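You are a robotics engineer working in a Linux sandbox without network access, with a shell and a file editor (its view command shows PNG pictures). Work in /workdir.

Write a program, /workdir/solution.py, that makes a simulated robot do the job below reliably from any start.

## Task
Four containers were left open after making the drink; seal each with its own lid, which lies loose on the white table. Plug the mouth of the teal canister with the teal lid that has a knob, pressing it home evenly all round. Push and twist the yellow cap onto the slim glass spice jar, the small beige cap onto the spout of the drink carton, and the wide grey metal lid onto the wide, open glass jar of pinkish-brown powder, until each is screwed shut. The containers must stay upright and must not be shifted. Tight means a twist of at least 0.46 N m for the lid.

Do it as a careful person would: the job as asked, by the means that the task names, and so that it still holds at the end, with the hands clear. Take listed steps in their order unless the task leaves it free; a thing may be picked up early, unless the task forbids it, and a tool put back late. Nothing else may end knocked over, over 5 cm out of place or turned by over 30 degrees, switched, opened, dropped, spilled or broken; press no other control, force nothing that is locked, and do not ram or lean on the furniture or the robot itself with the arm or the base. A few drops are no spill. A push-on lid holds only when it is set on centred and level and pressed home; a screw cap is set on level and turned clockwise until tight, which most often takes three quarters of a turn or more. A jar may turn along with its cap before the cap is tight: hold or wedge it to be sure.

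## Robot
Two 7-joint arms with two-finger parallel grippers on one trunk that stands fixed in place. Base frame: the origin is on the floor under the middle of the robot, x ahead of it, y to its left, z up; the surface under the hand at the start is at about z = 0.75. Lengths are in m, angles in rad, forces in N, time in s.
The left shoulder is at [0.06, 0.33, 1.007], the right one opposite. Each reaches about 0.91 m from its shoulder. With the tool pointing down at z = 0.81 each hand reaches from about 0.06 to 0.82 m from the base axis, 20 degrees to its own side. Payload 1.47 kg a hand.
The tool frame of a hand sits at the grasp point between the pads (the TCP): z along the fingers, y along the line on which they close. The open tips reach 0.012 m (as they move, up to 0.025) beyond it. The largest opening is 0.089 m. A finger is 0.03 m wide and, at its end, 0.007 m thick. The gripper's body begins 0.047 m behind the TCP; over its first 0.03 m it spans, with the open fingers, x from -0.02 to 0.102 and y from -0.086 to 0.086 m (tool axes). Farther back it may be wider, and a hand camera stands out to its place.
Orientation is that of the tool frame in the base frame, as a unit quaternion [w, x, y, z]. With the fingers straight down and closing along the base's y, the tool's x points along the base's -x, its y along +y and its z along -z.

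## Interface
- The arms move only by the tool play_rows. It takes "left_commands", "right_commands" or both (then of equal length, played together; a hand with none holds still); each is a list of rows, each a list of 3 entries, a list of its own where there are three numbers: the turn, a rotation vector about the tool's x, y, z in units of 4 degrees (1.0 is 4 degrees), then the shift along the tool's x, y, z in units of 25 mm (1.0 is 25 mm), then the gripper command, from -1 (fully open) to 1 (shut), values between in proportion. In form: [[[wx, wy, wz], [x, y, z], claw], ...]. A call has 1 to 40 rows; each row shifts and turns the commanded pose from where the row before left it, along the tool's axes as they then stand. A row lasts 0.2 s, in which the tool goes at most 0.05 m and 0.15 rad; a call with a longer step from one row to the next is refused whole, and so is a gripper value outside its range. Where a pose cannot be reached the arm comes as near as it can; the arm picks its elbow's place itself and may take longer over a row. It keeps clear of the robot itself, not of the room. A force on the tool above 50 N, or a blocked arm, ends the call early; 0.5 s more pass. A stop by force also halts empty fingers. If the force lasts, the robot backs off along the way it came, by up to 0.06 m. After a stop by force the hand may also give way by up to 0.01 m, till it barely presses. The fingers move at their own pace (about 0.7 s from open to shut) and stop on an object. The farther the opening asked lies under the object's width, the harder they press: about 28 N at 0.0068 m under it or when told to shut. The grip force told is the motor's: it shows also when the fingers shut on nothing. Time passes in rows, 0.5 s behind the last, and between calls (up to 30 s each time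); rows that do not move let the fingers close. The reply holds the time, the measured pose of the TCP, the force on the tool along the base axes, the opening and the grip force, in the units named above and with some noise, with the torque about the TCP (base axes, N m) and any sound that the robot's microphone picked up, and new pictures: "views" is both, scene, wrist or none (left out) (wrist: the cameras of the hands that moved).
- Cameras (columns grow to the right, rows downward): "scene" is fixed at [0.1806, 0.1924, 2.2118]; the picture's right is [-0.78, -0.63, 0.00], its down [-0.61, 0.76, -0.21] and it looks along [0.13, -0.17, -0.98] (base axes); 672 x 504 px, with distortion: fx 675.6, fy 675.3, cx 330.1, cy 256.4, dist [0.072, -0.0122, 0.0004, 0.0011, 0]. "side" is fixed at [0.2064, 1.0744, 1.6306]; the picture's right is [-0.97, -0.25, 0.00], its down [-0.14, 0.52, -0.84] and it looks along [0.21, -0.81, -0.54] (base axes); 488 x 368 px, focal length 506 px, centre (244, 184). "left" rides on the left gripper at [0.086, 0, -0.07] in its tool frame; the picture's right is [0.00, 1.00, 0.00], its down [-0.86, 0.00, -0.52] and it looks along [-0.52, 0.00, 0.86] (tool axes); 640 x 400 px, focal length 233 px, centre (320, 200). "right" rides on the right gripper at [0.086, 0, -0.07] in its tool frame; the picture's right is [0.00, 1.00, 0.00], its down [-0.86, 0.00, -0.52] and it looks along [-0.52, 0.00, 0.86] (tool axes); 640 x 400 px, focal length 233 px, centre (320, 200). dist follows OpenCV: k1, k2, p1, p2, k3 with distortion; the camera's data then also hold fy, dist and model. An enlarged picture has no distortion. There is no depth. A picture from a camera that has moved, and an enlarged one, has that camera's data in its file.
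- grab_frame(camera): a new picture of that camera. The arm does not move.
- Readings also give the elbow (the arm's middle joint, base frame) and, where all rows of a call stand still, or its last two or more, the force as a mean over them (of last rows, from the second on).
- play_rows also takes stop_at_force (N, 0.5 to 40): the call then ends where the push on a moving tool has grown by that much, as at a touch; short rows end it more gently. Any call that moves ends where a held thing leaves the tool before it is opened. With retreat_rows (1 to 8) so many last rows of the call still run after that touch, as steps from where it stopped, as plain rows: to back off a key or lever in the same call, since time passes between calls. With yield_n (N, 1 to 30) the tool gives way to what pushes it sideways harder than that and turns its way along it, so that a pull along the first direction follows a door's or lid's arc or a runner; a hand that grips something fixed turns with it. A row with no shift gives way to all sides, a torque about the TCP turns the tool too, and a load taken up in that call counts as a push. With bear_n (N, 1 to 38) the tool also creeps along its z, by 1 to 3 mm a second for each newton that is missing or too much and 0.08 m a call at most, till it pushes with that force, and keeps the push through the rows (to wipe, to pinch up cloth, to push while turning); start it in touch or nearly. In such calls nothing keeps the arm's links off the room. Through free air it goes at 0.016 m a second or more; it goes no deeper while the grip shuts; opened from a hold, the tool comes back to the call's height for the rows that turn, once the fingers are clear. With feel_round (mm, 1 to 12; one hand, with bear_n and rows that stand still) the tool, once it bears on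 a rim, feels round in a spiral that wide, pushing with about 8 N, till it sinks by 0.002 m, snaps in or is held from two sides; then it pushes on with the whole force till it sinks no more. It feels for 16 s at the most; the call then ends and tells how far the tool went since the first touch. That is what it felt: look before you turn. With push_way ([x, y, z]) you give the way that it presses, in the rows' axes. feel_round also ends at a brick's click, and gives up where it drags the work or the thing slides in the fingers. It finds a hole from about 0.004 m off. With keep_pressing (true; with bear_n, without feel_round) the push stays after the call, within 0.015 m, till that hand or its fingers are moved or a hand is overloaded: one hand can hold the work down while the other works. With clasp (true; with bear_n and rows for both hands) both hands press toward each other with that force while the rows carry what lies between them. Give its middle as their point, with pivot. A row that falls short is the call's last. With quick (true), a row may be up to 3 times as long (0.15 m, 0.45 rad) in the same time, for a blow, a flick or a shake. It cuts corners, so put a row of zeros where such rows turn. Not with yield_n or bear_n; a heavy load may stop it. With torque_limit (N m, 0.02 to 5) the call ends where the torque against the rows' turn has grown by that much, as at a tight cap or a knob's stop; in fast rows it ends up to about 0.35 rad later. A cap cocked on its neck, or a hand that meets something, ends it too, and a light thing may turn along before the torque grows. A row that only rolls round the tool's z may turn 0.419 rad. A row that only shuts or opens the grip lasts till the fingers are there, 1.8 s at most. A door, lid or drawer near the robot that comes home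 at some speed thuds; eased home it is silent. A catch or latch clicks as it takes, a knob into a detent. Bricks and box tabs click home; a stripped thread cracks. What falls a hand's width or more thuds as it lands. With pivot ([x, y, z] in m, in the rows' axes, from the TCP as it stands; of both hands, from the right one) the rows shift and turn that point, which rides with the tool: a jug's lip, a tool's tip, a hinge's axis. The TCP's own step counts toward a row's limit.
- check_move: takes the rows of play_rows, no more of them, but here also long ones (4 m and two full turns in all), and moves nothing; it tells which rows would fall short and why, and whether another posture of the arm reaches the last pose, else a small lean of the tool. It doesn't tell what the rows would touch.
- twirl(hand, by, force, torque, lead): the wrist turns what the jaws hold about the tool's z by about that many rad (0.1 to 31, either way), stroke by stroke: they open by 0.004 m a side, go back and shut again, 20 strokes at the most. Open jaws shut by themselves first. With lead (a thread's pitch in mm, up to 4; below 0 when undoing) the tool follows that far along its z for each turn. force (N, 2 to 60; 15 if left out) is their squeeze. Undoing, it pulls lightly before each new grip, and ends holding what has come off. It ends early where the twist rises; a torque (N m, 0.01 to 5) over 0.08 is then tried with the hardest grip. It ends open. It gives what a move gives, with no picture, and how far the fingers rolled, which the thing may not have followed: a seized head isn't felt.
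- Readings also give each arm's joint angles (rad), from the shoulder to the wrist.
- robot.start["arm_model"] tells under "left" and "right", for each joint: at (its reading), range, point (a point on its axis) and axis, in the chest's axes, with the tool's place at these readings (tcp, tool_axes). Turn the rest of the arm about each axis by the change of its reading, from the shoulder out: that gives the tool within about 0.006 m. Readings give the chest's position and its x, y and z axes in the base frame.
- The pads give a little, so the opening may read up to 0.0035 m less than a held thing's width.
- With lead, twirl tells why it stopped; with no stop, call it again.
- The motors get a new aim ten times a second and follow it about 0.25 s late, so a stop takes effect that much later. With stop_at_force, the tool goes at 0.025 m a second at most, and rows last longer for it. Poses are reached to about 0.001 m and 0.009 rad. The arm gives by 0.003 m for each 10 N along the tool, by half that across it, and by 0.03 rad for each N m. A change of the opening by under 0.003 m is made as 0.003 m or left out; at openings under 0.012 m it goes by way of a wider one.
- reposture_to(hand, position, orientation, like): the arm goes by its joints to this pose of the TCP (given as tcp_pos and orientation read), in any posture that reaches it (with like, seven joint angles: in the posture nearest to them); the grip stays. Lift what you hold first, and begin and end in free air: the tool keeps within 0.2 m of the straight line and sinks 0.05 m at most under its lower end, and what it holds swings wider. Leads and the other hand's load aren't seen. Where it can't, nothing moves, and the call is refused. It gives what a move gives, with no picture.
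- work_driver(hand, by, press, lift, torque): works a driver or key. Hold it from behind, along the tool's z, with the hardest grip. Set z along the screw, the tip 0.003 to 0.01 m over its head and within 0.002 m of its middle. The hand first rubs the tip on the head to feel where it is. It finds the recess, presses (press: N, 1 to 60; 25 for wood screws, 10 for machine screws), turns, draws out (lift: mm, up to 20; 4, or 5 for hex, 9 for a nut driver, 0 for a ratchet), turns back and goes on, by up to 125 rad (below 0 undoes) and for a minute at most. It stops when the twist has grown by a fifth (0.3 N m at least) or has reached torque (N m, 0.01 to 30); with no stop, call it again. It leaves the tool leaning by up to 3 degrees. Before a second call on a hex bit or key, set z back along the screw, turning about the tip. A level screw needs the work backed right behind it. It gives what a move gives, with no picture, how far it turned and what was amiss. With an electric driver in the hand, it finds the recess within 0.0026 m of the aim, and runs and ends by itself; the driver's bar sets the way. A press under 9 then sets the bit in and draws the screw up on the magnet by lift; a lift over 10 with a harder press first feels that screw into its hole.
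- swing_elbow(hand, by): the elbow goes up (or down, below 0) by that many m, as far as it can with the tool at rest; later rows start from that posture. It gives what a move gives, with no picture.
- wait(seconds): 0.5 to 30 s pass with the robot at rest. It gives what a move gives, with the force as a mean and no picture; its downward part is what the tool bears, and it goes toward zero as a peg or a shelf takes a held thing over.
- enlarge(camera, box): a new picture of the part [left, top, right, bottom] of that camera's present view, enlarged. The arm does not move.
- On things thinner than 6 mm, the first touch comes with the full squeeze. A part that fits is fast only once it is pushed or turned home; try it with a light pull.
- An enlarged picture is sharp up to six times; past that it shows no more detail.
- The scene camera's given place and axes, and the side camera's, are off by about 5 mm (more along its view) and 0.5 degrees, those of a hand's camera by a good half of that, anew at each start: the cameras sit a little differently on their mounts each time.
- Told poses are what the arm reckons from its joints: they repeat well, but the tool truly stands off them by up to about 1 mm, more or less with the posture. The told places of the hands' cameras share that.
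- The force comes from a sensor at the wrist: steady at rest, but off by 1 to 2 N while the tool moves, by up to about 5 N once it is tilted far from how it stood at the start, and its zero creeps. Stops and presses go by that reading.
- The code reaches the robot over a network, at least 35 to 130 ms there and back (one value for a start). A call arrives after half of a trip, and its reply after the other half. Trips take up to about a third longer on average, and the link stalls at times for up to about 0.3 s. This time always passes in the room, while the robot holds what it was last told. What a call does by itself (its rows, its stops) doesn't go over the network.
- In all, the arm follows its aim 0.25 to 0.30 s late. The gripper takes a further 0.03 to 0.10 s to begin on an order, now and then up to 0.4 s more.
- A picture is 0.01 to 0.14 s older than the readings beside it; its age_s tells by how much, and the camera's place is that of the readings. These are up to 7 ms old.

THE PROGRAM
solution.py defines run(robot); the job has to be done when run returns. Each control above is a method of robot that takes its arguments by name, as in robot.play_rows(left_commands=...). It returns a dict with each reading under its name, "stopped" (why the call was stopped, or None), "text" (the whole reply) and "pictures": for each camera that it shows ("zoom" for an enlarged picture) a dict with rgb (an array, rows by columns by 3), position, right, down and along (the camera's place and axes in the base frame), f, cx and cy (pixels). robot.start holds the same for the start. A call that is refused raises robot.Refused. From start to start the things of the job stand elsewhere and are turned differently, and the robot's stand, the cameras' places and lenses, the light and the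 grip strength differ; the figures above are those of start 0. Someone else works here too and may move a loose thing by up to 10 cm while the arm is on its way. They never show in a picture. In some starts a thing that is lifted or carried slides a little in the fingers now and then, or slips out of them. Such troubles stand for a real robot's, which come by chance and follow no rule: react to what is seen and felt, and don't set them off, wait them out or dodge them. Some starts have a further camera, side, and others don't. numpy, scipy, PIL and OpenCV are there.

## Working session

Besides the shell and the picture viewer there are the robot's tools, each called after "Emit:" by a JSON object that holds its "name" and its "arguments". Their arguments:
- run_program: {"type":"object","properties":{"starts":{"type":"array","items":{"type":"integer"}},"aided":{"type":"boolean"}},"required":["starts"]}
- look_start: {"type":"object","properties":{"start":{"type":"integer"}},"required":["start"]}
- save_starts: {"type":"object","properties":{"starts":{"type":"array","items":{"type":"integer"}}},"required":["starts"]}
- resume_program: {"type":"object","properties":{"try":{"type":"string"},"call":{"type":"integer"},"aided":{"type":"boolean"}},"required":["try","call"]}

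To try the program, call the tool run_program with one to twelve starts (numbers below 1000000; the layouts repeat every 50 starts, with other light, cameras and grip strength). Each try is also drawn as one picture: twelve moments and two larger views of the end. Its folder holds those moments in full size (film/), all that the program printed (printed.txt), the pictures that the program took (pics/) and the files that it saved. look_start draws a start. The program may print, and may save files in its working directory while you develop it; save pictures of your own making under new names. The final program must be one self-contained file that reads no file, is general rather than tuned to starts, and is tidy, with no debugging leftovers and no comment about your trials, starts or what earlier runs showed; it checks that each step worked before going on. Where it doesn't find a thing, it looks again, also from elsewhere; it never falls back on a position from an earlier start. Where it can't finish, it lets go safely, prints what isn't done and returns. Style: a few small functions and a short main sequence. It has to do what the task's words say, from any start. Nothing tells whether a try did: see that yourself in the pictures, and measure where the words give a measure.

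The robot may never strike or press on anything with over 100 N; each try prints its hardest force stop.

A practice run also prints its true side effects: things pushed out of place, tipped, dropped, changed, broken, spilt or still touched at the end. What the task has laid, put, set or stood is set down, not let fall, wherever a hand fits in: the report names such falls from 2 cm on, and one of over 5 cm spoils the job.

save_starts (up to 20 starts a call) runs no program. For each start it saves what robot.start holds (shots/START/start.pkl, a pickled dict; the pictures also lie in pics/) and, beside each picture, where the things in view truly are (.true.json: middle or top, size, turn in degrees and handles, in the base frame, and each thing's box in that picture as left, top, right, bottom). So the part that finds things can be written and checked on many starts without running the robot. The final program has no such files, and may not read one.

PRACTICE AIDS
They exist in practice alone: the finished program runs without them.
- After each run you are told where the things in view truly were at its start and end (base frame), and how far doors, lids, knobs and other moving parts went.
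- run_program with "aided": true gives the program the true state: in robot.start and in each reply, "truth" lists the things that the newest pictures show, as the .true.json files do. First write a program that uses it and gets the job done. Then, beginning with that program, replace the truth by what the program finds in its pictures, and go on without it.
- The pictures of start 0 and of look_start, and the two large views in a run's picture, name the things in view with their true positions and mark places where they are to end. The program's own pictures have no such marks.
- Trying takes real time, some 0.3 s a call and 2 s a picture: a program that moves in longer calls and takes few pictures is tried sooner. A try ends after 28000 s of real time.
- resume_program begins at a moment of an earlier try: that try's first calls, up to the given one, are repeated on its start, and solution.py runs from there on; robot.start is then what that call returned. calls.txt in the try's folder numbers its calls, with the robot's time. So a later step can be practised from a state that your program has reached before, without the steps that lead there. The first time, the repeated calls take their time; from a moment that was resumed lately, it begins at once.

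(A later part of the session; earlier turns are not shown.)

```bash
cd /workdir; cat src/d_plan.py src/e_arm.py
```

```text
@dataclass
class Route:
    """Poses that an arm can pass through; mostly the way out from a working pose, along which the hand also goes in."""
    arm: object
    yaw: float
    lean: float
    poses: list
    joints: np.ndarray = None
    score: float = 0
    stroke: float = 0       # how far the hand can turn about the work
    trunk: object = None    # the route that this one branches from


def way_out(arm, pose, rise, upright=None):
    """Working pose, the pose over it, the pose that looks at it, and the entry at travel height."""
    over = shifted(pose, UP * rise)
    look = shifted(pose, (pose[1] if upright is None else upright) @ [-.03, 0, -.14])
    look[0][2] = max(look[0][2], over[0][2])
    inward = (arm.model.shoulder - look[0] + .2 * pose[1][:, 2]) * LEVEL       # from the wrist
    inward *= .6 * max(0, 1 - .42 / np.linalg.norm(inward))
    return [pose, over, look, shifted(look, inward + UP * max(0, TRAVEL - look[0][2]))]


def clearance(centres, radii, things=(), target=()):
    """The least room round each set of balls; the fingers may touch the table and the target."""
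    body = radii > .02
    room = (centres[..., 2] - radii - TABLE)[:, body].min(1)
    for thing in things:
        gap = thing.distance(centres) - radii
        room = np.minimum(room, gap[:, body].min(1) + .01 if thing in target else gap.min(1))
    return room


def rate(model, joints, width, things, target):
    """How comfortable postures are: room to all things, and to joint limits and a stretched elbow; below 0 is unfit."""
    limits = np.minimum(joints - model.low, model.high - joints).min(1)
    centres, radii = model.bulk(joints, width)
    own = np.linalg.norm(np.maximum(centres - model.shoulder, [-9, -9, 0]), axis=2) - radii
    other, pole = ((np.linalg.norm(centres[..., :2] - axis, axis=2) - radii).min(1)
                   for axis in (model.shoulder[:2] * [1, -1], POLE))
    return np.min([(clearance(centres, radii, things, target) - .008) / .025, (other - .17) / .05, (pole - .07) / .05,
                   (own[:, :len(model.HAND)].min(1) - .1) / .05, (limits - .05) / .25, (joints[:, 3] - .4) / .6,
                   np.ones(len(joints))], 0)


def feasible(routes, width, things, target, strokes=()):
    """Those of one arm's routes that it can follow, each in its best posture and with its longest stroke, best first."""
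    model, barred = routes[0].arm.model, routes[0].arm.barred
    routes = [route for route in routes if not any(near(pose, bad) for pose in route.poses for bad in barred)]
    if not routes:
        return []
    joints = np.vstack([route.trunk.joints[-1] if route.trunk else model.seeds(route.poses[0][0]) for route in routes])
    index = np.arange(len(joints)) * len(routes) // len(joints)
    places, turns = (np.array([[pose[i] for pose in route.poses] for route in routes]) for i in (0, 1))
    joints, reached = model.solve(places[index, 0], turns[index, 0], joints, 30)
    score = np.where(reached, rate(model, joints, width, things, target), -1)
    index, joints, score = index[score > 0], joints[score > 0], score[score > 0]
    if not len(index):
        return []
    way = [joints]
    for leg in range(places.shape[1] - 1):
        place, axes = places[index, leg], turns[index, leg]
        shift, swing = places[index, leg + 1] - place, rotvec(turns[index, leg + 1] @ axes.transpose(0, 2, 1))
        for part in np.linspace(0, 1, int(max(3, np.abs(shift).max() / .05, np.abs(swing).max() / .3)) + 2)[1:]:
            joints, reached = model.solve(place + shift * part, rot(swing * part) @ axes, joints, 6)
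            score = np.minimum(score, np.where(reached, rate(model, joints, width, things, target), -1))
            way.append(joints)
    stroke, joints, worst = np.zeros(len(index)), way[0], score
    for angle in strokes:
        turn, centre = rot(-UP * angle), target[0].place
        joints, reached = model.solve(centre + (places[index, 0] - centre) @ turn.T, turn @ turns[index, 0], joints, 6)
        worst = np.minimum(worst, np.where(reached, rate(model, joints, width, things, target), -1))
        longer = worst > (0 if angle == strokes[0] else .7 * np.maximum(score, 0))
        score = worst if angle == strokes[0] else score
        stroke[longer] = angle
        way.insert(0, np.where(longer[:, None], joints, way[0]))
    way = np.stack(way, 1)
    wound = np.abs(way[:, -1, [2, 4]]) @ [.1, .06]
    found = [replace(routes[i], joints=way[n], stroke=stroke[n],
                     score=routes[i].score + score[n] + .4 * stroke[n] - .3 * abs(routes[i].lean) - wound[n])
             for n, i in enumerate(index) if score[n] > 0]
    return sorted(found, key=lambda route: -route.score)


HEADINGS = np.radians(np.arange(0, 360, 10))
LEANS = (0, .35, .6, .8, .95)
STROKES = np.arange(.4, 1.45, .2)


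def lid_routes(arm, lid, foot, leans, things, target, strokes=(), rise=.05):
    """Ways to a lid whose foot is at the given point, with the fingers beside it."""
    grip = foot + UP * lid.grip_height
    routes = [Route(arm, yaw, lean, way_out(arm, tips_at(grip, yaw, lean, lid.grip), rise))
              for lean in leans for yaw in HEADINGS]
    return feasible(routes, lid.grip + .018, things, target, strokes)


def crossing(put, lid, turn):
    """The way in along a route as far as over the container, from there level across to the lid, and down to it."""
    _, over, look, entry = put.poses
    pick = tips_at(lid.at(lid.grip_height), put.yaw + turn, put.lean, lid.grip)
    above = shifted(pick, UP * (over[0][2] - pick[0][2]))
    return Route(put.arm, put.yaw + turn, put.lean, [entry, look, over, above, pick], score=put.score, trunk=put)


def plan_carry(arms, job, things):
    """The way for one hand to carry a lid level to its container, no higher than need be."""
    lid, container = job.lid, job.container
    line = np.linspace(lid.place, container.place, 40) * LEVEL
    top = max(thing.at(thing.height)[2] for thing in things if thing.distance(line).min() < lid.radius + .025)
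    for spare in (.025, .09, .16):
        found = []
        for arm in arms:
            puts = lid_routes(arm, lid, container.at(job.seat), LEANS, things, [container, lid],
                              STROKES if job.screwed else (), top + spare - TABLE - job.seat)
            routes = [crossing(put, lid, turn) for put in puts[::len(puts) // 120 + 1] for turn in np.arange(-2.5, 3, .5)]
            found += routes and feasible(routes, lid.grip + .018, things, [container, lid])
        if found:
            return max(found, key=lambda route: route.score)
    raise Trouble(f"no arm has room to carry the {lid.name} to the {container.name}")


def press_routes(arms, job, things):
    """Ways for a level hand to lay the knuckles of its fingers across a lid that is on its container, best first."""
    lid, found = job.lid, []
    others = [thing for thing in things if thing not in (lid, job.container)]
    for arm in arms:
        routes = []
        for yaw in np.radians(np.arange(-90, 91, 5)):
            axes = tool(yaw, 1.55)
            pose = lid.at(lid.height) + axes @ [.017, 0, .014], axes
            routes.append(Route(arm, yaw, 0, way_out(arm, pose, .03, tool(yaw, .5))))
        found += feasible(routes, lid.grip - .023, others, [lid], (.15, .3))
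    return sorted(found, key=lambda route: -route.score)


def hold_routes(arm, container, things):
    """Ways for a hand that lies nearly level to take a container by its sides; a box is taken by its near end."""
    if container.length:
        options = product(container.yaw + np.array([0, np.pi]), (.7, .9, 1.1, 1.3, 1.5), (0, np.pi), (0, .03, .05))
    else:
        options = product(np.radians(np.arange(-140, 141, 10)), (.95, 1.1, 1.25, 1.4), (0,), (-.012, 0, .012))
    routes = []
    for yaw, lean, spin, higher in options:
        axes = tool(yaw, lean) @ rot(UP * spin)
        place = container.at(container.grip_height + higher) - max(.009, container.length - .012) * axes[:, 2] * LEVEL
        routes.append(Route(arm, yaw, lean, way_out(arm, (place, axes), .03, tool(yaw, lean / 2))))
    return feasible(routes, min(OPEN, container.grip + .025), things, [container])


def plan_teamwork(arms, job, things):
    """Routes for one hand to hold the container and for the other to twist its lid, or None."""
    best, best_score = None, -np.inf
    for holder, twister in (arms, arms[::-1]):
        holds = hold_routes(holder, job.container, things)
        twists = holds and lid_routes(twister, job.lid, job.lid.place, LEANS + (1.1, 1.25), things, [job.container, job.lid], (.2, .4, .6))
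        if not twists:
            continue
        ways = np.array([twist.joints[[0, 1, 2, 6, 10, -1]] for twist in twists])
        centres, radii = twister.model.bulk(ways.reshape(-1, 7), job.lid.grip + .018)
        forearm = np.arange(len(radii)) >= len(Model.HAND)
        berth = .015 * (forearm[:, None] | forearm)     # the robot keeps farther from its forearms
        for hold in holds[::len(holds) // 150 + 1]:
            (held,), sizes = holder.model.bulk(hold.joints[:1], job.container.grip)
            gaps = np.linalg.norm(centres[:, :, None] - held, axis=3) - radii[:, None] - sizes
            least, room = ((gaps - part * berth).reshape(len(twists), -1).min(1) for part in (1, 2))
            scores = hold.score + np.array([twist.score for twist in twists]) + np.minimum(room / .02, 1) - (room < .006)
            scores[least < .004] = -np.inf
            if scores.max() > best_score:
                best, best_score = (hold, twists[scores.argmax()]), scores.max()
    return best


class Arm:
    """One arm: its latest readings, the pose it is told to hold, and its basic moves."""

    def __init__(self, robot, name):
        self.robot, self.name, self.model = robot, name, Model(robot.start, name)
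        self.claw, self.gripping, self.snapped = -1.0, False, False
        self.route, self.zero = None, np.zeros((2, 3))
        self.barred = []        # poses that it turned out not to reach
        self.read(robot.start)
        self.aim = self.pose

    def read(self, reply):
        w, x, y, z = reply[self.name + "_orientation"]
        self.pose = np.array(reply[self.name + "_tcp_pos"]), Rotation.from_quat([x, y, z, w]).as_matrix()
        self.joints = np.array(reply[self.name + "_joint angles"])
        self.width, self.squeeze = reply[self.name + "_gripper_width"], reply[self.name + "_grip_force"]
        self.load = np.array([reply[self.name + "_wrist_force"], reply[self.name + "_ft_torque"]])
        self.stopped = reply.get("stopped")
        for line in reply.get("text", "").splitlines():
            if line.startswith("heard:") and ("snap" in line or "pop" in line):
                self.snapped = line.rfind("snap") > line.rfind("pop")

    def follow(self, poses, **options):
        """Plays the poses, one to a row; tells whether the call ran to its end."""
        for first in range(0, len(poses), 40):
            rows, (place, axes) = [], self.aim
            for pose in poses[first:first + 40]:
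                turn, shift = rotvec(axes.T @ pose[1]) / np.radians(4), (pose[0] - place) @ axes / .025
                rows.append([turn.tolist(), shift.tolist(), self.claw])
                place, axes = pose
            self.read(self.robot.play_rows(**{self.name + "_commands": rows}, **options))
            self.aim = self.pose if self.stopped else (place, axes)
            if self.stopped:
                return False
        return True

    def move(self, *poses, step=.04):
        """Through free air, by straight lines."""
        way = [pose for start, end in zip((self.aim,) + poses, poses) for pose in between(start, end, step)]
        if not self.follow(way) or np.linalg.norm(self.pose[0] - poses[-1][0]) > .012:
            self.aim, self.barred = self.pose, self.barred + list(poses) * (not self.stopped)
            raise Trouble(f"the {self.name} hand did not get where it was sent ({self.stopped})")

    def settle(self, pose):
        """Moves, and makes good what the arm falls short by."""
        self.move(pose)
        for _ in range(2):
            if np.linalg.norm(self.pose[0] - pose[0]) > .0006 or np.linalg.norm(self.pose[1] - pose[1]) > .008:
                self.aim = self.pose
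                self.move(pose)

    def feel(self, pose, force=3.0, step=.004):
        """Moves until something is touched; tells how far the hand is then from the pose."""
        self.follow(between(self.aim, pose, step), stop_at_force=force)
        return np.linalg.norm(self.pose[0] - pose[0])

    def jaws(self, width):
        self.claw, self.gripping = float(np.clip(1 - 2 * width / OPEN, -1, 1)), False
        self.follow([self.aim])

    def grip(self, thing):
        self.jaws(thing.grip - .005 if thing.frail else 0)
        self.gripping = True
        self.check_grip(thing)

    def holds(self, thing):
        return self.gripping and self.squeeze > 2 and abs(self.width + .001 - thing.grip) < .004

    def check_grip(self, thing):
        if not self.holds(thing):
            raise Trouble(f"the {thing.name} is not between the fingers")

    def release(self):
        """Stops pushing, and opens the jaws if they were told to grip."""
        self.relax()
        if self.gripping:
            self.jaws(self.width + .018)

    def tare(self):
        """Takes the present load, at rest, as zero; it holds only until the hand turns."""
        self.follow([self.aim] * 3)
        self.zero = self.load

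    def felt(self, point, load=None):
        """Force on the hand and torque about a point over the zero, now or from an earlier reading."""
        force, torque = (self.load if load is None else load) - self.zero
        return force, torque + np.cross(self.pose[0] - point, force)

    def strained(self, pose, point, force, torque=(0, 0, 0)):
        """What the yielding arm must be told so that it stays at the pose under this load at the point."""
        (joints,), _ = self.model.solve(pose[0], pose[1][None], self.joints[None], 6)
        give = self.model.give(joints) @ np.r_[force, torque + np.cross(point - pose[0], force)]
        return pose[0] - give[:3], rot(-give[3:]) @ pose[1]

    def relax(self):
        """Stops pushing and stays where the hand is."""
        self.follow(between(self.aim, self.pose, .005))

    def reposture(self, pose, joints):
        """By the joints to a pose; tells whether the arm found a way."""
        x, y, z, w = Rotation.from_matrix(pose[1]).as_quat()
        try:
            self.read(self.robot.reposture_to(hand=self.name, position=pose[0].tolist(),
                                              orientation=[w, x, y, z], like=joints.tolist()))
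        except self.robot.Refused:
            return False
        self.aim = self.pose
        if self.stopped:
            raise Trouble(f"the {self.name} arm was stopped on its way ({self.stopped})")
        return True

    def travel(self, pose, joints):
        """From one pose at travel height to another; if need be by way of an upright upper arm, where it unwinds."""
        if self.reposture(pose, joints):
            return
        first, _, third, _, roll, bend, spin = self.joints
        heading = np.angle(np.exp(1j * (first + third)))
        for step in ([first, 0, third, 1.3, roll, bend, spin], [heading, 0, 0, 1.3, roll, bend, spin],
                     [heading, 0, 0, 1.3, 0, 1.5, 0]):
            (place,), (axes,) = self.model.chain(np.array([step]))[:2]
            self.reposture((place, axes), np.array(step))
        if not self.reposture(pose, joints):
            self.barred.append(pose)
            raise Trouble(f"the {self.name} arm finds no way")

    def visit(self, place, yaw, lean):
        """Goes to a pose at travel height in the plain posture."""
        self.leave()
        pose = np.array(place), tool(yaw, lean)
        self.travel(pose, self.model.solve(pose[0], pose[1][None], self.model.seeds(pose[0])[:1], 30)[0][0])

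    def park(self):
        self.visit([.3, self.model.side * .47, 1.17], self.model.side * .4, 0)

    def enter(self, route, width=None):
        """Goes in along a route as far as the pose that looks at the work, with the jaws set to a width if one is given."""
        self.leave()
        if width:
            self.jaws(width)
        self.travel(route.poses[-1], route.joints[-1])
        self.route = route
        self.move(route.poses[-2])
        place, axes = route.poses[0]
        if clearance(*self.model.bulk(self.model.solve(place, axes[None], self.joints[None], 20)[0], self.width)) < 0:
            self.barred.append(route.poses[0])
            raise Trouble(f"the {self.name} arm has taken a posture in which it would lean on the table")

    def leave(self):
        """Straight up, and back out along the route by which it came."""
        if self.route:
            _, over, look, entry = self.route.poses
            lifted = shifted(self.pose, UP * max(0, over[0][2] - self.pose[0][2]))
            self.route, self.aim = None, self.pose
            self.move(lifted, over, look, entry)
```

```bash
cd /workdir; cat src/f0_looks.py src/f1_view.py src/f2_eyes.py
```

```text
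# Parts of a circle, in degrees from the side that faces the camera.
FRONT, NEAR, FLANKS, FAR, ROUND = (0, 45), (0, 90), (60, 120), (90, 180), (0, 180)
# Edges that a thing shows: radius, height over its foot, and part.
RIMS = {
    "teal lid": [(.0546, .013, NEAR), (.0542, .0155, FAR), (.0108, .0375, NEAR), (.0104, .0408, FAR)],
    "yellow cap": [(.0196, 0, NEAR), (.0188, .0153, FAR)],
    "beige cap": [(.0138, 0, NEAR), (.012, .0098, FAR)],
    "grey lid": [(.0308, 0, NEAR), (.0298, .015, ROUND)],
    "canister": [(.052, .135, ROUND)],
    "spice jar": [(.0163, .0995, FAR), (.0132, .1, NEAR), (.0126, .0823, FAR), (.021, .07, FLANKS)],
    "carton": [(.009, .2035, ROUND), (.0158, .1932, ROUND)],
    "wide jar": [(.0306, .086, ROUND), (.0272, .0883, NEAR), (.0274, .0852, FAR), (.0276, .101, ROUND)],
}
# Arcs of known hue (log red / green, log blue / green): first a thing's own colour, then what lies round it.
WHITE, TAN = (0, 0), (.1, -.19)
HUES = {
    "teal lid": [(.035, .022, ROUND, (-.5, 0)), (.003, .044, ROUND, (.25, -.37))],
    "yellow cap": [(.011, .018, ROUND, (.21, -1.13)), (.032, 0, ROUND, WHITE)],
    "beige cap": [(.006, .011, ROUND, TAN), (.026, 0, ROUND, WHITE)],
    "grey lid": [(.018, .015, ROUND, (.03, -.08)), (.045, 0, ROUND, WHITE)],
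    "canister": [(.053, .04, FRONT, (-.4, 0)), (.04, .135, ROUND, (-.07, -.04))],
    "spice jar": [(.008, .078, ROUND, (.33, -.28)), (.03, .07, FLANKS, WHITE), (.024, .1, FAR, WHITE)],
    "carton": [(.024, .192, ROUND, TAN), (.0125, .194, ROUND, (.02, -.04))],
    "wide jar": [(.02, .035, ROUND, (.24, -.14)), (.028, .01, NEAR, (.22, -.12)), (.045, .04, FLANKS, WHITE)],
}
# Edges of a finger in tool axes, with y from its pad.
FINGER = np.array([[[.015, .0015, .012], [.015, .0055, .012]], [[.011, 0, .012], [-.011, 0, .012]],
                   [[-.015, 0, .007], [-.015, 0, -.015]], [[.015, .007, .009], [.015, .007, -.002]]])


class View:
    """A picture and its camera; tells what is seen at points of the room."""

    def __init__(self, picture, offset=0.0, blur=1.2):
        self.place = picture["position"] + offset
        self.axes = np.array([picture["right"], picture["down"], picture["along"]])
        self.focus, self.centre = picture["f"], np.array([picture["cx"], picture["cy"]]) - .5
        image = cv2.GaussianBlur(picture["rgb"].astype(np.float32), (0, 0), blur)
        self.colours = image / np.percentile(image + 1, 75, axis=(0, 1)).astype(np.float32)
        across, down = (cv2.Sobel(self.colours, -1, *way, scale=blur / 8) for way in ((1, 0), (0, 1)))
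        self.slopes = np.dstack([(a * b).sum(2) for a, b in ((across, across), (across, down), (down, down))])

    def pixels(self, points):
        local = (points - self.place) @ self.axes.T
        return self.centre + self.focus * local[..., :2] / np.maximum(local[..., 2:], .001)

    def sample(self, layer, pixels):
        """A layer's values at the pixels; NaN outside the picture."""
        flat = pixels.reshape(-1, 2).astype(np.float32)
        sheet = np.resize(flat, (len(flat) // 1000 + 1, 1000, 2))
        values = cv2.remap(layer, sheet, None, cv2.INTER_LINEAR, borderValue=(np.nan,) * 3)
        return values.reshape(-1, 3)[:len(flat)].reshape(pixels.shape[:-1] + (3,))

    def edge(self, points, tangents):
        """How clearly an edge runs through each point along its tangent, up to 1."""
        pixels = self.pixels(points)
        along = self.pixels(points + .0005 * tangents) - pixels
        u, v = np.moveaxis(along / (np.linalg.norm(along, axis=-1, keepdims=True) + 1e-9), -1, 0)
        uu, uv, vv = np.moveaxis(self.sample(self.slopes, pixels), -1, 0)
        crossing = np.sqrt(np.abs(v * v * uu - 2 * u * v * uv + u * u * vv))
        running = np.sqrt(np.abs(u * u * uu + 2 * u * v * uv + v * v * vv))
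        return np.nan_to_num((crossing - running) / (crossing + .06))

    def arc(self, feet, radius, height, part, count):
        """Points and tangents, from each foot, of a level circle's part as this camera faces it."""
        angles = (np.arange(count) + .5) * 360 / count - 180
        toward = self.place - feet
        angles = np.radians(angles[(abs(angles) > part[0]) & (abs(angles) < part[1])]) + np.arctan2(toward[:, 1:2], toward[:, :1])
        outward = np.stack([np.cos(angles), np.sin(angles), 0 * angles], -1)
        return radius * outward + height * UP, np.cross(UP, outward)

    def rims(self, feet, rims, count=72):
        """How well the rims of a thing show if it stands at each of the feet."""
        arcs = [self.arc(feet, *rim, count) for rim in rims]
        points, tangents = (np.concatenate(parts, 1) for parts in zip(*arcs))
        return self.edge(feet[:, None] + points, tangents).mean(1)

    def hue(self, feet, radius, height, part, hue):
        """How well the colour on an arc matches a hue, up to 1."""
        points = feet[:, None] + self.arc(feet, radius, height, part, 8)[0]
        colours = np.log(self.sample(self.colours, self.pixels(points)) + .03)
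        miss = np.linalg.norm(colours[..., ::2] - colours[..., 1:2] - hue, axis=-1) / (.025 + .28 * np.hypot(*hue))
        return np.nan_to_num(np.exp(-miss ** 2 / 2)).mean(1)


def best_fit(score, spans, steps):
    """The values within plus and minus the spans that score highest, and that score; a grid, then finer ones."""
    best, steps = np.zeros(len(spans)), np.array(steps, float)
    counts = np.ceil(np.array(spans) / steps)
    for _ in range(5):
        grid = best + steps * np.array(list(product(*(np.arange(-count, count + 1) for count in counts))))
        scores = np.concatenate([score(part) for part in np.array_split(grid, len(grid) // 2000 + 1)])
        best, steps, counts = grid[scores.argmax()], steps / 2, np.minimum(counts, 3)
    return best, scores.max()


def lines(*ends):
    """Points and tangents along straight lines, each given by its two ends."""
    points = np.vstack([np.linspace(start, end, 10) for start, end in ends])
    ways = np.repeat([np.subtract(end, start) for start, end in ends], 10, 0)
    return points, ways / np.linalg.norm(ways, axis=1, keepdims=True)


class Eyes:
    """Finds things with the hand cameras."""
    GRID = np.moveaxis(np.mgrid[.15:1.05:.003, -.55:.55:.003], 0, -1)

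    def __init__(self, robot, arms):
        self.robot, self.asides = robot, cycle((.2, .08, .32))
        self.mounts = {arm: (View(robot.start["pictures"][arm.name]), arm.pose) for arm in arms}
        self.offsets = {arm: (np.zeros(3), 0) for arm in arms}      # where each camera really sits, and how surely

    def view(self, arm, point, radius):
        """An enlarged view of what lies round a point."""
        mount, (place, axes) = self.mounts[arm]
        point = place + axes @ ((point - arm.pose[0]) @ arm.pose[1])
        depth = (point - mount.place) @ mount.axes[2]
        middle, half, size = mount.pixels(point), mount.focus * radius / depth, 2 * mount.centre + 1
        box = np.r_[np.clip(middle - half, 0, size - 40), np.clip(middle + half, 40, size)].astype(int).tolist()
        picture = self.robot.enlarge(camera=arm.name, box=box)["pictures"]["zoom"]
        return View(picture, arm.pose[1] @ self.offsets[arm][0], max(1.0, picture["f"] * .00033 / depth))

    def calibrate(self, arm):
        """Finds how far the camera sits from its told place, by the outline of the open fingers."""
        view, (place, axes) = self.view(arm, arm.pose[0], .065), arm.pose
        finger = FINGER + [0, arm.width / 2, 0]
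        points, tangents = lines(*place + np.vstack([finger, finger * [1, -1, 1]]) @ axes.T)
        more, score = best_fit(lambda by: view.edge(points - (by @ axes.T)[:, None], tangents).mean(1), [.011] * 3, [.0007] * 3)
        if score > self.offsets[arm][1]:
            self.offsets[arm] = self.offsets[arm][0] + more, score

    def overview(self, arms):
        """Four views of the table, each time from other places."""
        aside, pictures = next(self.asides), []
        for arm in arms:
            arm.jaws(OPEN)
            for ahead, height, lean in ((.62, 1.15, .6), (.36, 1.2, .2)):
                arm.visit([ahead, aside * arm.model.side, height], 0, lean)
                if self.offsets[arm][1] < .72:
                    self.calibrate(arm)
                pictures.append((self.robot.grab_frame(camera=arm.name)["pictures"][arm.name], arm, arm.pose[1]))
            arm.park()
        return [View(picture, axes @ self.offsets[arm][0], .9) for picture, arm, axes in pictures]

    def search(self, views, thing, level, near=np.zeros(3), within=np.inf):
        """The likeliest place of a thing whose foot is at a level, its score, and whether it stands out."""
        feet = np.insert(self.GRID, 2, level, -1)
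        scores = np.zeros((len(views),) + feet.shape[:2])
        for view, score in zip(views, scores):
            score += np.linalg.norm(self.GRID - near[:2], axis=-1) < within
            for arc in HUES[thing.name][:None if level == TABLE else 1]:
                score[score > .1] *= view.hue(feet[score > .1], *arc)
            score[score <= .1] = 0
            score[score > 0] = np.sqrt(score[score > 0]) * view.rims(feet[score > 0], RIMS[thing.name], 16)
            score[:] = cv2.dilate(score, np.ones((3, 3)))
        total = cv2.GaussianBlur(np.sort(scores, 0)[-1 - len(views) // 4:].mean(0), (0, 0), 1)
        for place in thing.missed:
            total[np.linalg.norm(self.GRID - place[:2], axis=-1) < .015] *= .7
        place = feet.reshape(-1, 3)[total.argmax()]
        rival = total[np.linalg.norm(feet - place, axis=-1) > .025].max()
        return place, total.max(), total.max() > max(.13, 1.35 * rival)

    def survey(self, arms, jobs):
        """Finds the lids and containers of the jobs; looks again from elsewhere while any is in doubt."""
        views = []
        for _ in range(3):
            views += self.overview(arms)
            if all([self.identify(views, job) for job in jobs]):
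                return

    def identify(self, views, job):
        """Places a job's lid and container as the views show them; tells whether that is sure."""
        lid, container = job.lid, job.container
        found = {thing: self.search(views, thing, TABLE) for thing in (lid, container)}
        if job.origin is not None:      # the lid has been brought there, and may have stayed
            level = job.seat if job.placed else container.height
            on_top = self.search(views, lid, TABLE + level, container.place, .12 if job.placed else .02)
            if job.turned > 1 or on_top[1] > found[lid][1]:
                found = {lid: on_top, container: (on_top[0] - UP * level,) + on_top[1:]}
            else:
                job.placed, job.turned = False, 0.0
        for thing, (place, score, _) in found.items():
            thing.seen = score > .08
            if thing.seen and (thing.place is None or np.linalg.norm(place - thing.place) > .008):
                thing.place = place
        if container.length and container.seen:
            self.fit_yaw(views, container, .003)
        return all(sure for _, _, sure in found.values())

    def fit_yaw(self, views, box, slack):
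        """Turns a box to where the edges of its top show best."""
        corners = np.array([[1, 1], [1, -1], [-1, -1], [-1, 1]]) * [box.length, box.radius]
        corners = np.insert(corners, 2, box.height - .011, 1)
        points, tangents = lines(*zip(corners, np.roll(corners, 1, 0)))
        yaws = np.radians(np.arange(0, 180, 1.5))
        turns = rot(-UP * yaws[:, None])
        places = box.place + slack * np.array(list(product(*[(-1, -.5, 0, .5, 1)] * 2, [0])))[:, None, None]
        scores = sum(view.edge(places + points @ turns, tangents @ turns).mean(-1).max(0) for view in views)
        box.yaw = yaws[scores.argmax()]

    def find_yaw(self, arm, box):
        self.fit_yaw([self.view(arm, box.at(box.height), box.length + .025)], box, .0015)

    def locate(self, arm, thing, raised=0.0):
        """Finds exactly where a thing is that should be in front of the hand, raised by so much over its place."""
        view = self.view(arm, thing.at(thing.height), max(thing.radius, .02) + .022)
        sight = thing.at(thing.height) - view.place
        slope, sideways = -sight[2] / np.linalg.norm(sight), np.cross(sight, UP) / np.hypot(*sight[:2])
        if slope < .1:      # rims that are seen edge on tell nothing
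            return
        ways = np.array([sideways, np.cross(sideways, UP) if slope > .6 else UP])
        shift, score = best_fit(lambda by: view.rims(thing.at(raised) + by @ ways, RIMS[thing.name]), [.015] * 2, [.0006] * 2)
        if score < (.22 if slope > .6 else .15) or np.linalg.norm(shift) > .015:
            thing.missed.append(thing.place)
            raise Trouble(f"the {thing.name} is not where it was seen before")
        thing.place = thing.place + shift @ ways * LEVEL

    def in_hand(self, arm, lid, foot):
        """Finds where a held lid's foot is in the hand; gives that, and the line of sight along which it is unsure."""
        foot, across = arm.pose[0] + arm.pose[1] @ foot, arm.pose[1][:, 1]
        view = self.view(arm, foot + UP * lid.height / 2, lid.radius + .022)
        sight = foot + UP * lid.height / 2 - view.place
        ways = np.array([np.cross(across, UP), across, sight / sight[2]])

        def score(by):
            return view.rims(foot + by @ ways, RIMS[lid.name], 48) - 12 * np.minimum(np.abs(by[:, 2]), .005)

        by, best = best_fit(score, [.012, .0012, .009], [.0006, .0006, .0015])
        if best < .15:
            raise Trouble(f"the {lid.name} has slipped in the fingers")
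        return (foot + by @ ways - arm.pose[0]) @ arm.pose[1], ways[2] @ arm.pose[1]
```

```bash
cd /workdir; cat src/g_steps.py src/h_run.py
```

```text
SEARCH = [np.zeros(3)] + [radius * rot(UP * angle)[0] for radius, count in ((.0013, 6), (.0026, 12), (.004, 14))
                          for angle in np.linspace(0, 2 * np.pi, count, endpoint=False)]


def grip_pose(route, lid):
    return tips_at(lid.at(lid.grip_height), route.yaw, route.lean, lid.grip)


def grasp(arm, thing, pose):
    """Goes down to a pose with open jaws and shuts them on the thing."""
    arm.settle(shifted(pose, UP * .025))
    if arm.feel(pose) > .003:
        arm.barred.append(pose)
        raise Trouble(f"the hand met something on its way down to the {thing.name}")
    arm.grip(thing)


def take(route, lid, eyes):
    """Looks at a lid from where the hand is and from close by, and grips it; gives the place of its foot in the hand."""
    arm = route.arm
    eyes.locate(arm, lid)
    arm.move(shifted(grip_pose(route, lid), UP * .04))
    eyes.locate(arm, lid)
    grasp(arm, lid, grip_pose(route, lid))
    return (lid.place - arm.pose[0]) @ arm.pose[1]


def set_on(route, job, foot, eyes):
    """Lowers the held lid level onto its container, and tries all round until it sinks over the rim."""
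    arm, lid, container, axes = route.arm, job.lid, job.container, route.poses[0][1]
    depth = container.height - job.seat

    def held_at(shift):
        return container.at(job.seat) + shift - axes @ foot, axes

    def probe(offset, margin=0.0):
        """How far over its seat the lid comes to rest when it is lowered with an offset."""
        arm.settle(held_at(offset + UP * (depth + .004 + margin)))
        arm.feel(held_at(offset - UP * (.007 + margin)), 4.0, .002)
        arm.check_grip(lid)
        if not arm.stopped:
            container.missed.append(container.place)
            raise Trouble(f"there is no {container.name} under the {lid.name}")
        return arm.pose[0][2] - held_at(0)[0][2]

    for count, side in ((7, 1), (len(SEARCH), -1)):
        arm.move(held_at(UP * (depth + .025)))
        foot, sight = eyes.in_hand(arm, lid, foot)
        if job.screwed:     # off centre it is sure to rest on the rim, which tells how high it sits in the fingers
            foot = foot - sight * (probe(.008 * side * np.cross(axes[:, 1], UP), .006) - depth)
        for offset in SEARCH[:count]:
            if probe(offset) < .002 + depth * .45:
                container.place[:2] = (arm.pose[0] + arm.pose[1] @ foot)[:2]
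                lid.place, job.placed = container.at(job.seat), True
                return
    raise Trouble(f"the {lid.name} does not go onto the {container.name}")


def carry(arms, job, things, eyes):
    """Finds the container's mouth, fetches the lid and sets it on; where that fails the lid is laid back."""
    pick, lid = plan_carry(arms, job, things), job.lid
    put, arm, (over, above) = pick.trunk, pick.arm, pick.poses[2:4]
    arm.enter(put, lid.grip + .018)
    if lid.place[2] == TABLE:       # else it lies on the mouth
        eyes.locate(arm, job.container)
        if put.lean > .3:       # from close by a leaning camera errs on the mouth as it will on the lid
            arm.move(shifted(put.poses[0], UP * .03))
            eyes.locate(arm, job.container)
    job.origin = job.container.at(0)
    arm.move(over, above)
    foot = take(pick, lid, eyes)
    try:
        arm.move(above, over)
        set_on(put, job, foot, eyes)
    except Trouble:
        if arm.holds(lid):
            arm.move(shifted(arm.pose, UP * (over[0][2] - arm.pose[0][2])), above, shifted(grip_pose(pick, lid), UP * .025))
        raise
    return put


def regrip(arms, job, things, eyes):
    """Takes hold again of a lid that is already on its container."""
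    routes = [route for arm in arms for route in
              lid_routes(arm, job.lid, job.lid.place, LEANS, things, [job.container, job.lid], STROKES)]
    if not routes:
        raise Trouble(f"no arm has room to reach the {job.lid.name}")
    route = max(routes, key=lambda option: option.score)
    route.arm.enter(route, job.lid.grip + .018)
    take(route, job.lid, eyes)
    return route


def twist(route, job, force, most, eyes):
    """Pushes on the gripped lid and turns it stroke by stroke until it is tight, or has been turned by most rad in all.

    Ends with open jaws, and tells whether it is tight.
    """
    arm, lid, torque, goal = route.arm, job.lid, 0.0, TIGHT + .07
    aside = (arm.pose[0] - grip_pose(route, lid)[0]) * LEVEL
    while True:
        arm.tare()
        start, centre, angle = arm.pose, lid.at(lid.height), 0.0
        way = between(arm.aim, arm.strained(start, centre, UP * force), .005)
        while angle < route.stroke - .03 and job.turned < most - .01 and torque < goal:
            careful = np.clip((goal + .05 - torque) / 1.8, .09, .27)
            step = min(max(careful, RUN_DOWN - job.turned), route.stroke - angle)
            way += [arm.strained(turned(start, centre, part), centre, UP * force)
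                    for part in np.linspace(angle, angle + step, int(step / .08) + 2)[1:]]
            if not arm.follow(way + way[-1:] * 3):
                raise Trouble(f"the twist on the {lid.name} was stopped ({arm.stopped})")
            angle, job.turned, torque, way = angle + step, job.turned + step, arm.felt(centre)[1][2], []
        load = arm.load
        arm.relax()
        arm.jaws(lid.grip + .014)
        arm.tare()
        torque = arm.felt(centre, load)[1][2]
        if job.turned >= most - .01 or torque > TIGHT + .03:
            return torque > TIGHT + .03
        arm.move(*[turned(start, centre, part) for part in np.linspace(angle, 0, int(angle / .139) + 2)])
        eyes.locate(arm, lid, .003 * max(0, 1 - job.turned / RUN_DOWN))
        arm.settle(shifted(grip_pose(route, lid), aside))
        arm.grip(lid)
        if force and np.linalg.norm(job.crept()) > .002:        # a container that is not held must not wander off
            arm.move(shifted(arm.aim, -job.crept()))
            lid.place = lid.place - job.crept()


def find_seated(arm, job, eyes):
    """Backs off from a lid that is on its container and checks where the two stand."""
    arm.move(shifted(arm.pose, UP * .05))
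    eyes.locate(arm, job.lid)
    job.container.place = job.lid.at(-job.seat)
    if job.container.length:
        eyes.find_yaw(arm, job.container)


def touch(arm, pose):
    """Comes down on something that should be felt at the pose; gives how much higher it is."""
    arm.settle(shifted(pose, UP * .008))
    arm.tare()
    if arm.feel(shifted(pose, UP * -.007), step=.002) < .002:
        raise Trouble("there is nothing under the hand")
    return arm.pose[0][2] - pose[0][2]


def press(arm, point, limit, angle=0.0, shift=np.zeros(3)):
    """Presses straight down at a point, for a moment until the sensor reads the limit, and turns and shifts meanwhile.

    The arm yields sideways too, so its aim is corrected at a lower force first, until the push is plumb and even.
    Gives the twist at the peak, reckoned from what is felt after it; None if the arm was stopped.
    """
    pose, extra = arm.pose, np.zeros((2, 3))
    heading = np.cross(pose[1][:, 1], UP)
    peak = np.sqrt(limit ** 2 - np.sum(arm.zero[0, :2] ** 2)) - arm.zero[0, 2]
    steady = min(.028 / arm.model.give(arm.joints)[2, 2], 34)

    def play(forces, parts):
        way = []
        for force, part in zip(forces, parts):
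            push, roll = extra @ rot(UP * angle * part)
            way.append(shifted(arm.strained(turned(pose, point, angle * part), point, UP * force + push, roll), shift * part))
        return arm.follow(between(arm.aim, way[0], .005) + way[1:] + way[-1:] * 3)

    for force in (14, steady, steady):
        if not play([force], [0]):
            raise Trouble(f"the push was stopped ({arm.stopped})")
        felt, torque = arm.felt(point)
        extra += [UP * force - felt, -(torque @ heading) * heading]
    if abs(torque @ heading) > .015 * steady or felt[2] < .7 * steady:
        raise Trouble("the hand does not bear evenly")
    rows = np.arange(24)
    whole = play(np.interp(rows, [0, 3, 14, 19], [steady, peak, peak, steady]), np.interp(rows, [3, 14, 23], [0, .7, 1]))
    load = arm.load
    arm.relax()
    arm.move(shifted(arm.pose, UP * .008))
    arm.tare()
    felt, torque = arm.felt(point, load)
    return torque[2] * peak / felt[2] if whole else None


def press_home(route, job, eyes):
    """Presses on the knob of a push-on lid with shut fingers; tells whether the lid is then right down."""
    arm, lid = route.arm, job.lid
    arm.release()
    find_seated(arm, job, eyes)
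    arm.jaws(0)
    pose = tips_at(lid.at(lid.height), route.yaw, route.lean, 0, False)
    touch(arm, pose)
    press(arm, lid.at(lid.height), 43)
    return touch(arm, pose) < (.0035 if arm.snapped else .001)


def tighten_held(arms, job, things, eyes):
    """One hand holds the container while the other twists the lid."""
    team = plan_teamwork(arms, job, things)
    if not team:
        return None
    (hold, turn), lid, container = team, job.lid, job.container
    hold.arm.enter(hold, container.grip + .025)
    eyes.locate(hold.arm, lid)
    grasp(hold.arm, container, shifted(hold.poses[0], lid.at(-job.seat) - container.place))
    turn.arm.enter(turn, lid.grip + .018)
    take(turn, lid, eyes)
    return twist(turn, job, 0, job.turned + 6.5, eyes)


def tighten_pressed(arms, job, things, eyes):
    """Pins a jar to the table with a level hand on its lid, and twists."""
    routes, lid, limit = press_routes(arms, job, things), job.lid, 47
    if not routes:
        return None
    route, arm = routes[0], routes[0].arm
    arm.enter(route, lid.grip - .023)
    arm.move(route.poses[1])
    planned, tight = lid.place, False
    for _ in range(round(1.8 / route.stroke)):
        touch(arm, shifted(route.poses[0], lid.place - planned))
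        held = (lid.place - arm.pose[0]) @ arm.pose[1]
        steer = rot(UP * -.8) @ -job.crept()        # a jar that spins on the table goes to the left of where it is steered
        torque = press(arm, lid.at(lid.height), limit, route.stroke, steer)
        lid.place = lid.place + (arm.pose[0] + arm.pose[1] @ held - lid.place) * LEVEL
        if torque is None:      # the arm pushes harder than reckoned
            limit -= 2
        elif tight:     # that was one more twist to make sure
            break
        else:
            tight = torque > .75 * TIGHT        # the jar creeps round a little before the twist is read
    return tight


def tighten_gripped(arms, job, things, eyes):
    """Pins a carton to the table by its gripped cap, and twists."""
    return twist(regrip(arms, job, things, eyes), job, 22, job.turned + 1.1, eyes)


def clear_hands(arms):
    """Lets go and takes the hands away, the higher one first."""
    for arm in sorted(arms, key=lambda each: -each.pose[0][2]):
        for _ in range(3 * bool(arm.route)):
            try:
                arm.release()
                arm.park()
                break
            except Trouble:
                arm.follow(between(arm.pose, shifted(arm.pose, UP * .05)))


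def seal(arms, job, things, eyes):
    """One try at one container; tells whether it is shut."""
    route = (regrip if job.placed else carry)(arms, job, things, eyes)
    if not job.screwed:
        return press_home(route, job, eyes)
    twist(route, job, 15, RUN_DOWN, eyes)
    find_seated(route.arm, job, eyes)
    ways = [tighten_held, tighten_gripped if job.container.length else tighten_pressed]
    if (job.container.radius > .035) != (job.tries > 4):    # the table's friction holds a wide jar, or is the last resort
        ways.reverse()
    clear_hands(arms)
    for way in ways:
        tight = way(arms, job, things, eyes)
        if tight is not None:
            return tight
    raise Trouble(f"the hands have no room to tighten the {job.lid.name}")


def attempt(arms, job, jobs, eyes, look_first):
    """One try at a job, which ends with the hands clear; tells whether trying again could help."""
    try:
        if look_first:
            eyes.survey(arms, [each for each in jobs if each is job or not each.placed])
        for thing in (job.lid, job.container):
            if not thing.seen:
                raise Trouble(f"the {thing.name} is not to be seen")
        things = [thing for each in jobs for thing in (each.lid, each.container) if thing.place is not None]
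        job.done = seal(arms, job, things, eyes)
        job.fault = f"the {job.lid.name} is on, but did not prove to be {'tight' if job.screwed else 'home'}"
        again = not (job.done or job.screwed)
    except (Trouble, eyes.robot.Refused) as trouble:
        job.fault, again = str(trouble), True
        for arm in arms:
            if arm.holds(job.lid) and not job.placed:       # it is set down before the fingers open
                arm.feel(shifted(arm.pose, UP * (TABLE - arm.pose[0][2])))
    clear_hands(arms)
    return again


def run(robot):
    arms, jobs = [Arm(robot, "left"), Arm(robot, "right")], make_jobs()
    eyes, look_first = Eyes(robot, arms), True
    for job in jobs:
        for job.tries in range(1, 7):
            look_first = attempt(arms, job, jobs, eyes, look_first)
            if not look_first:
                break
    for job in jobs:
        print(f"{job.container.name}: " + ("sealed" if job.done else f"not done: {job.fault}"))
```

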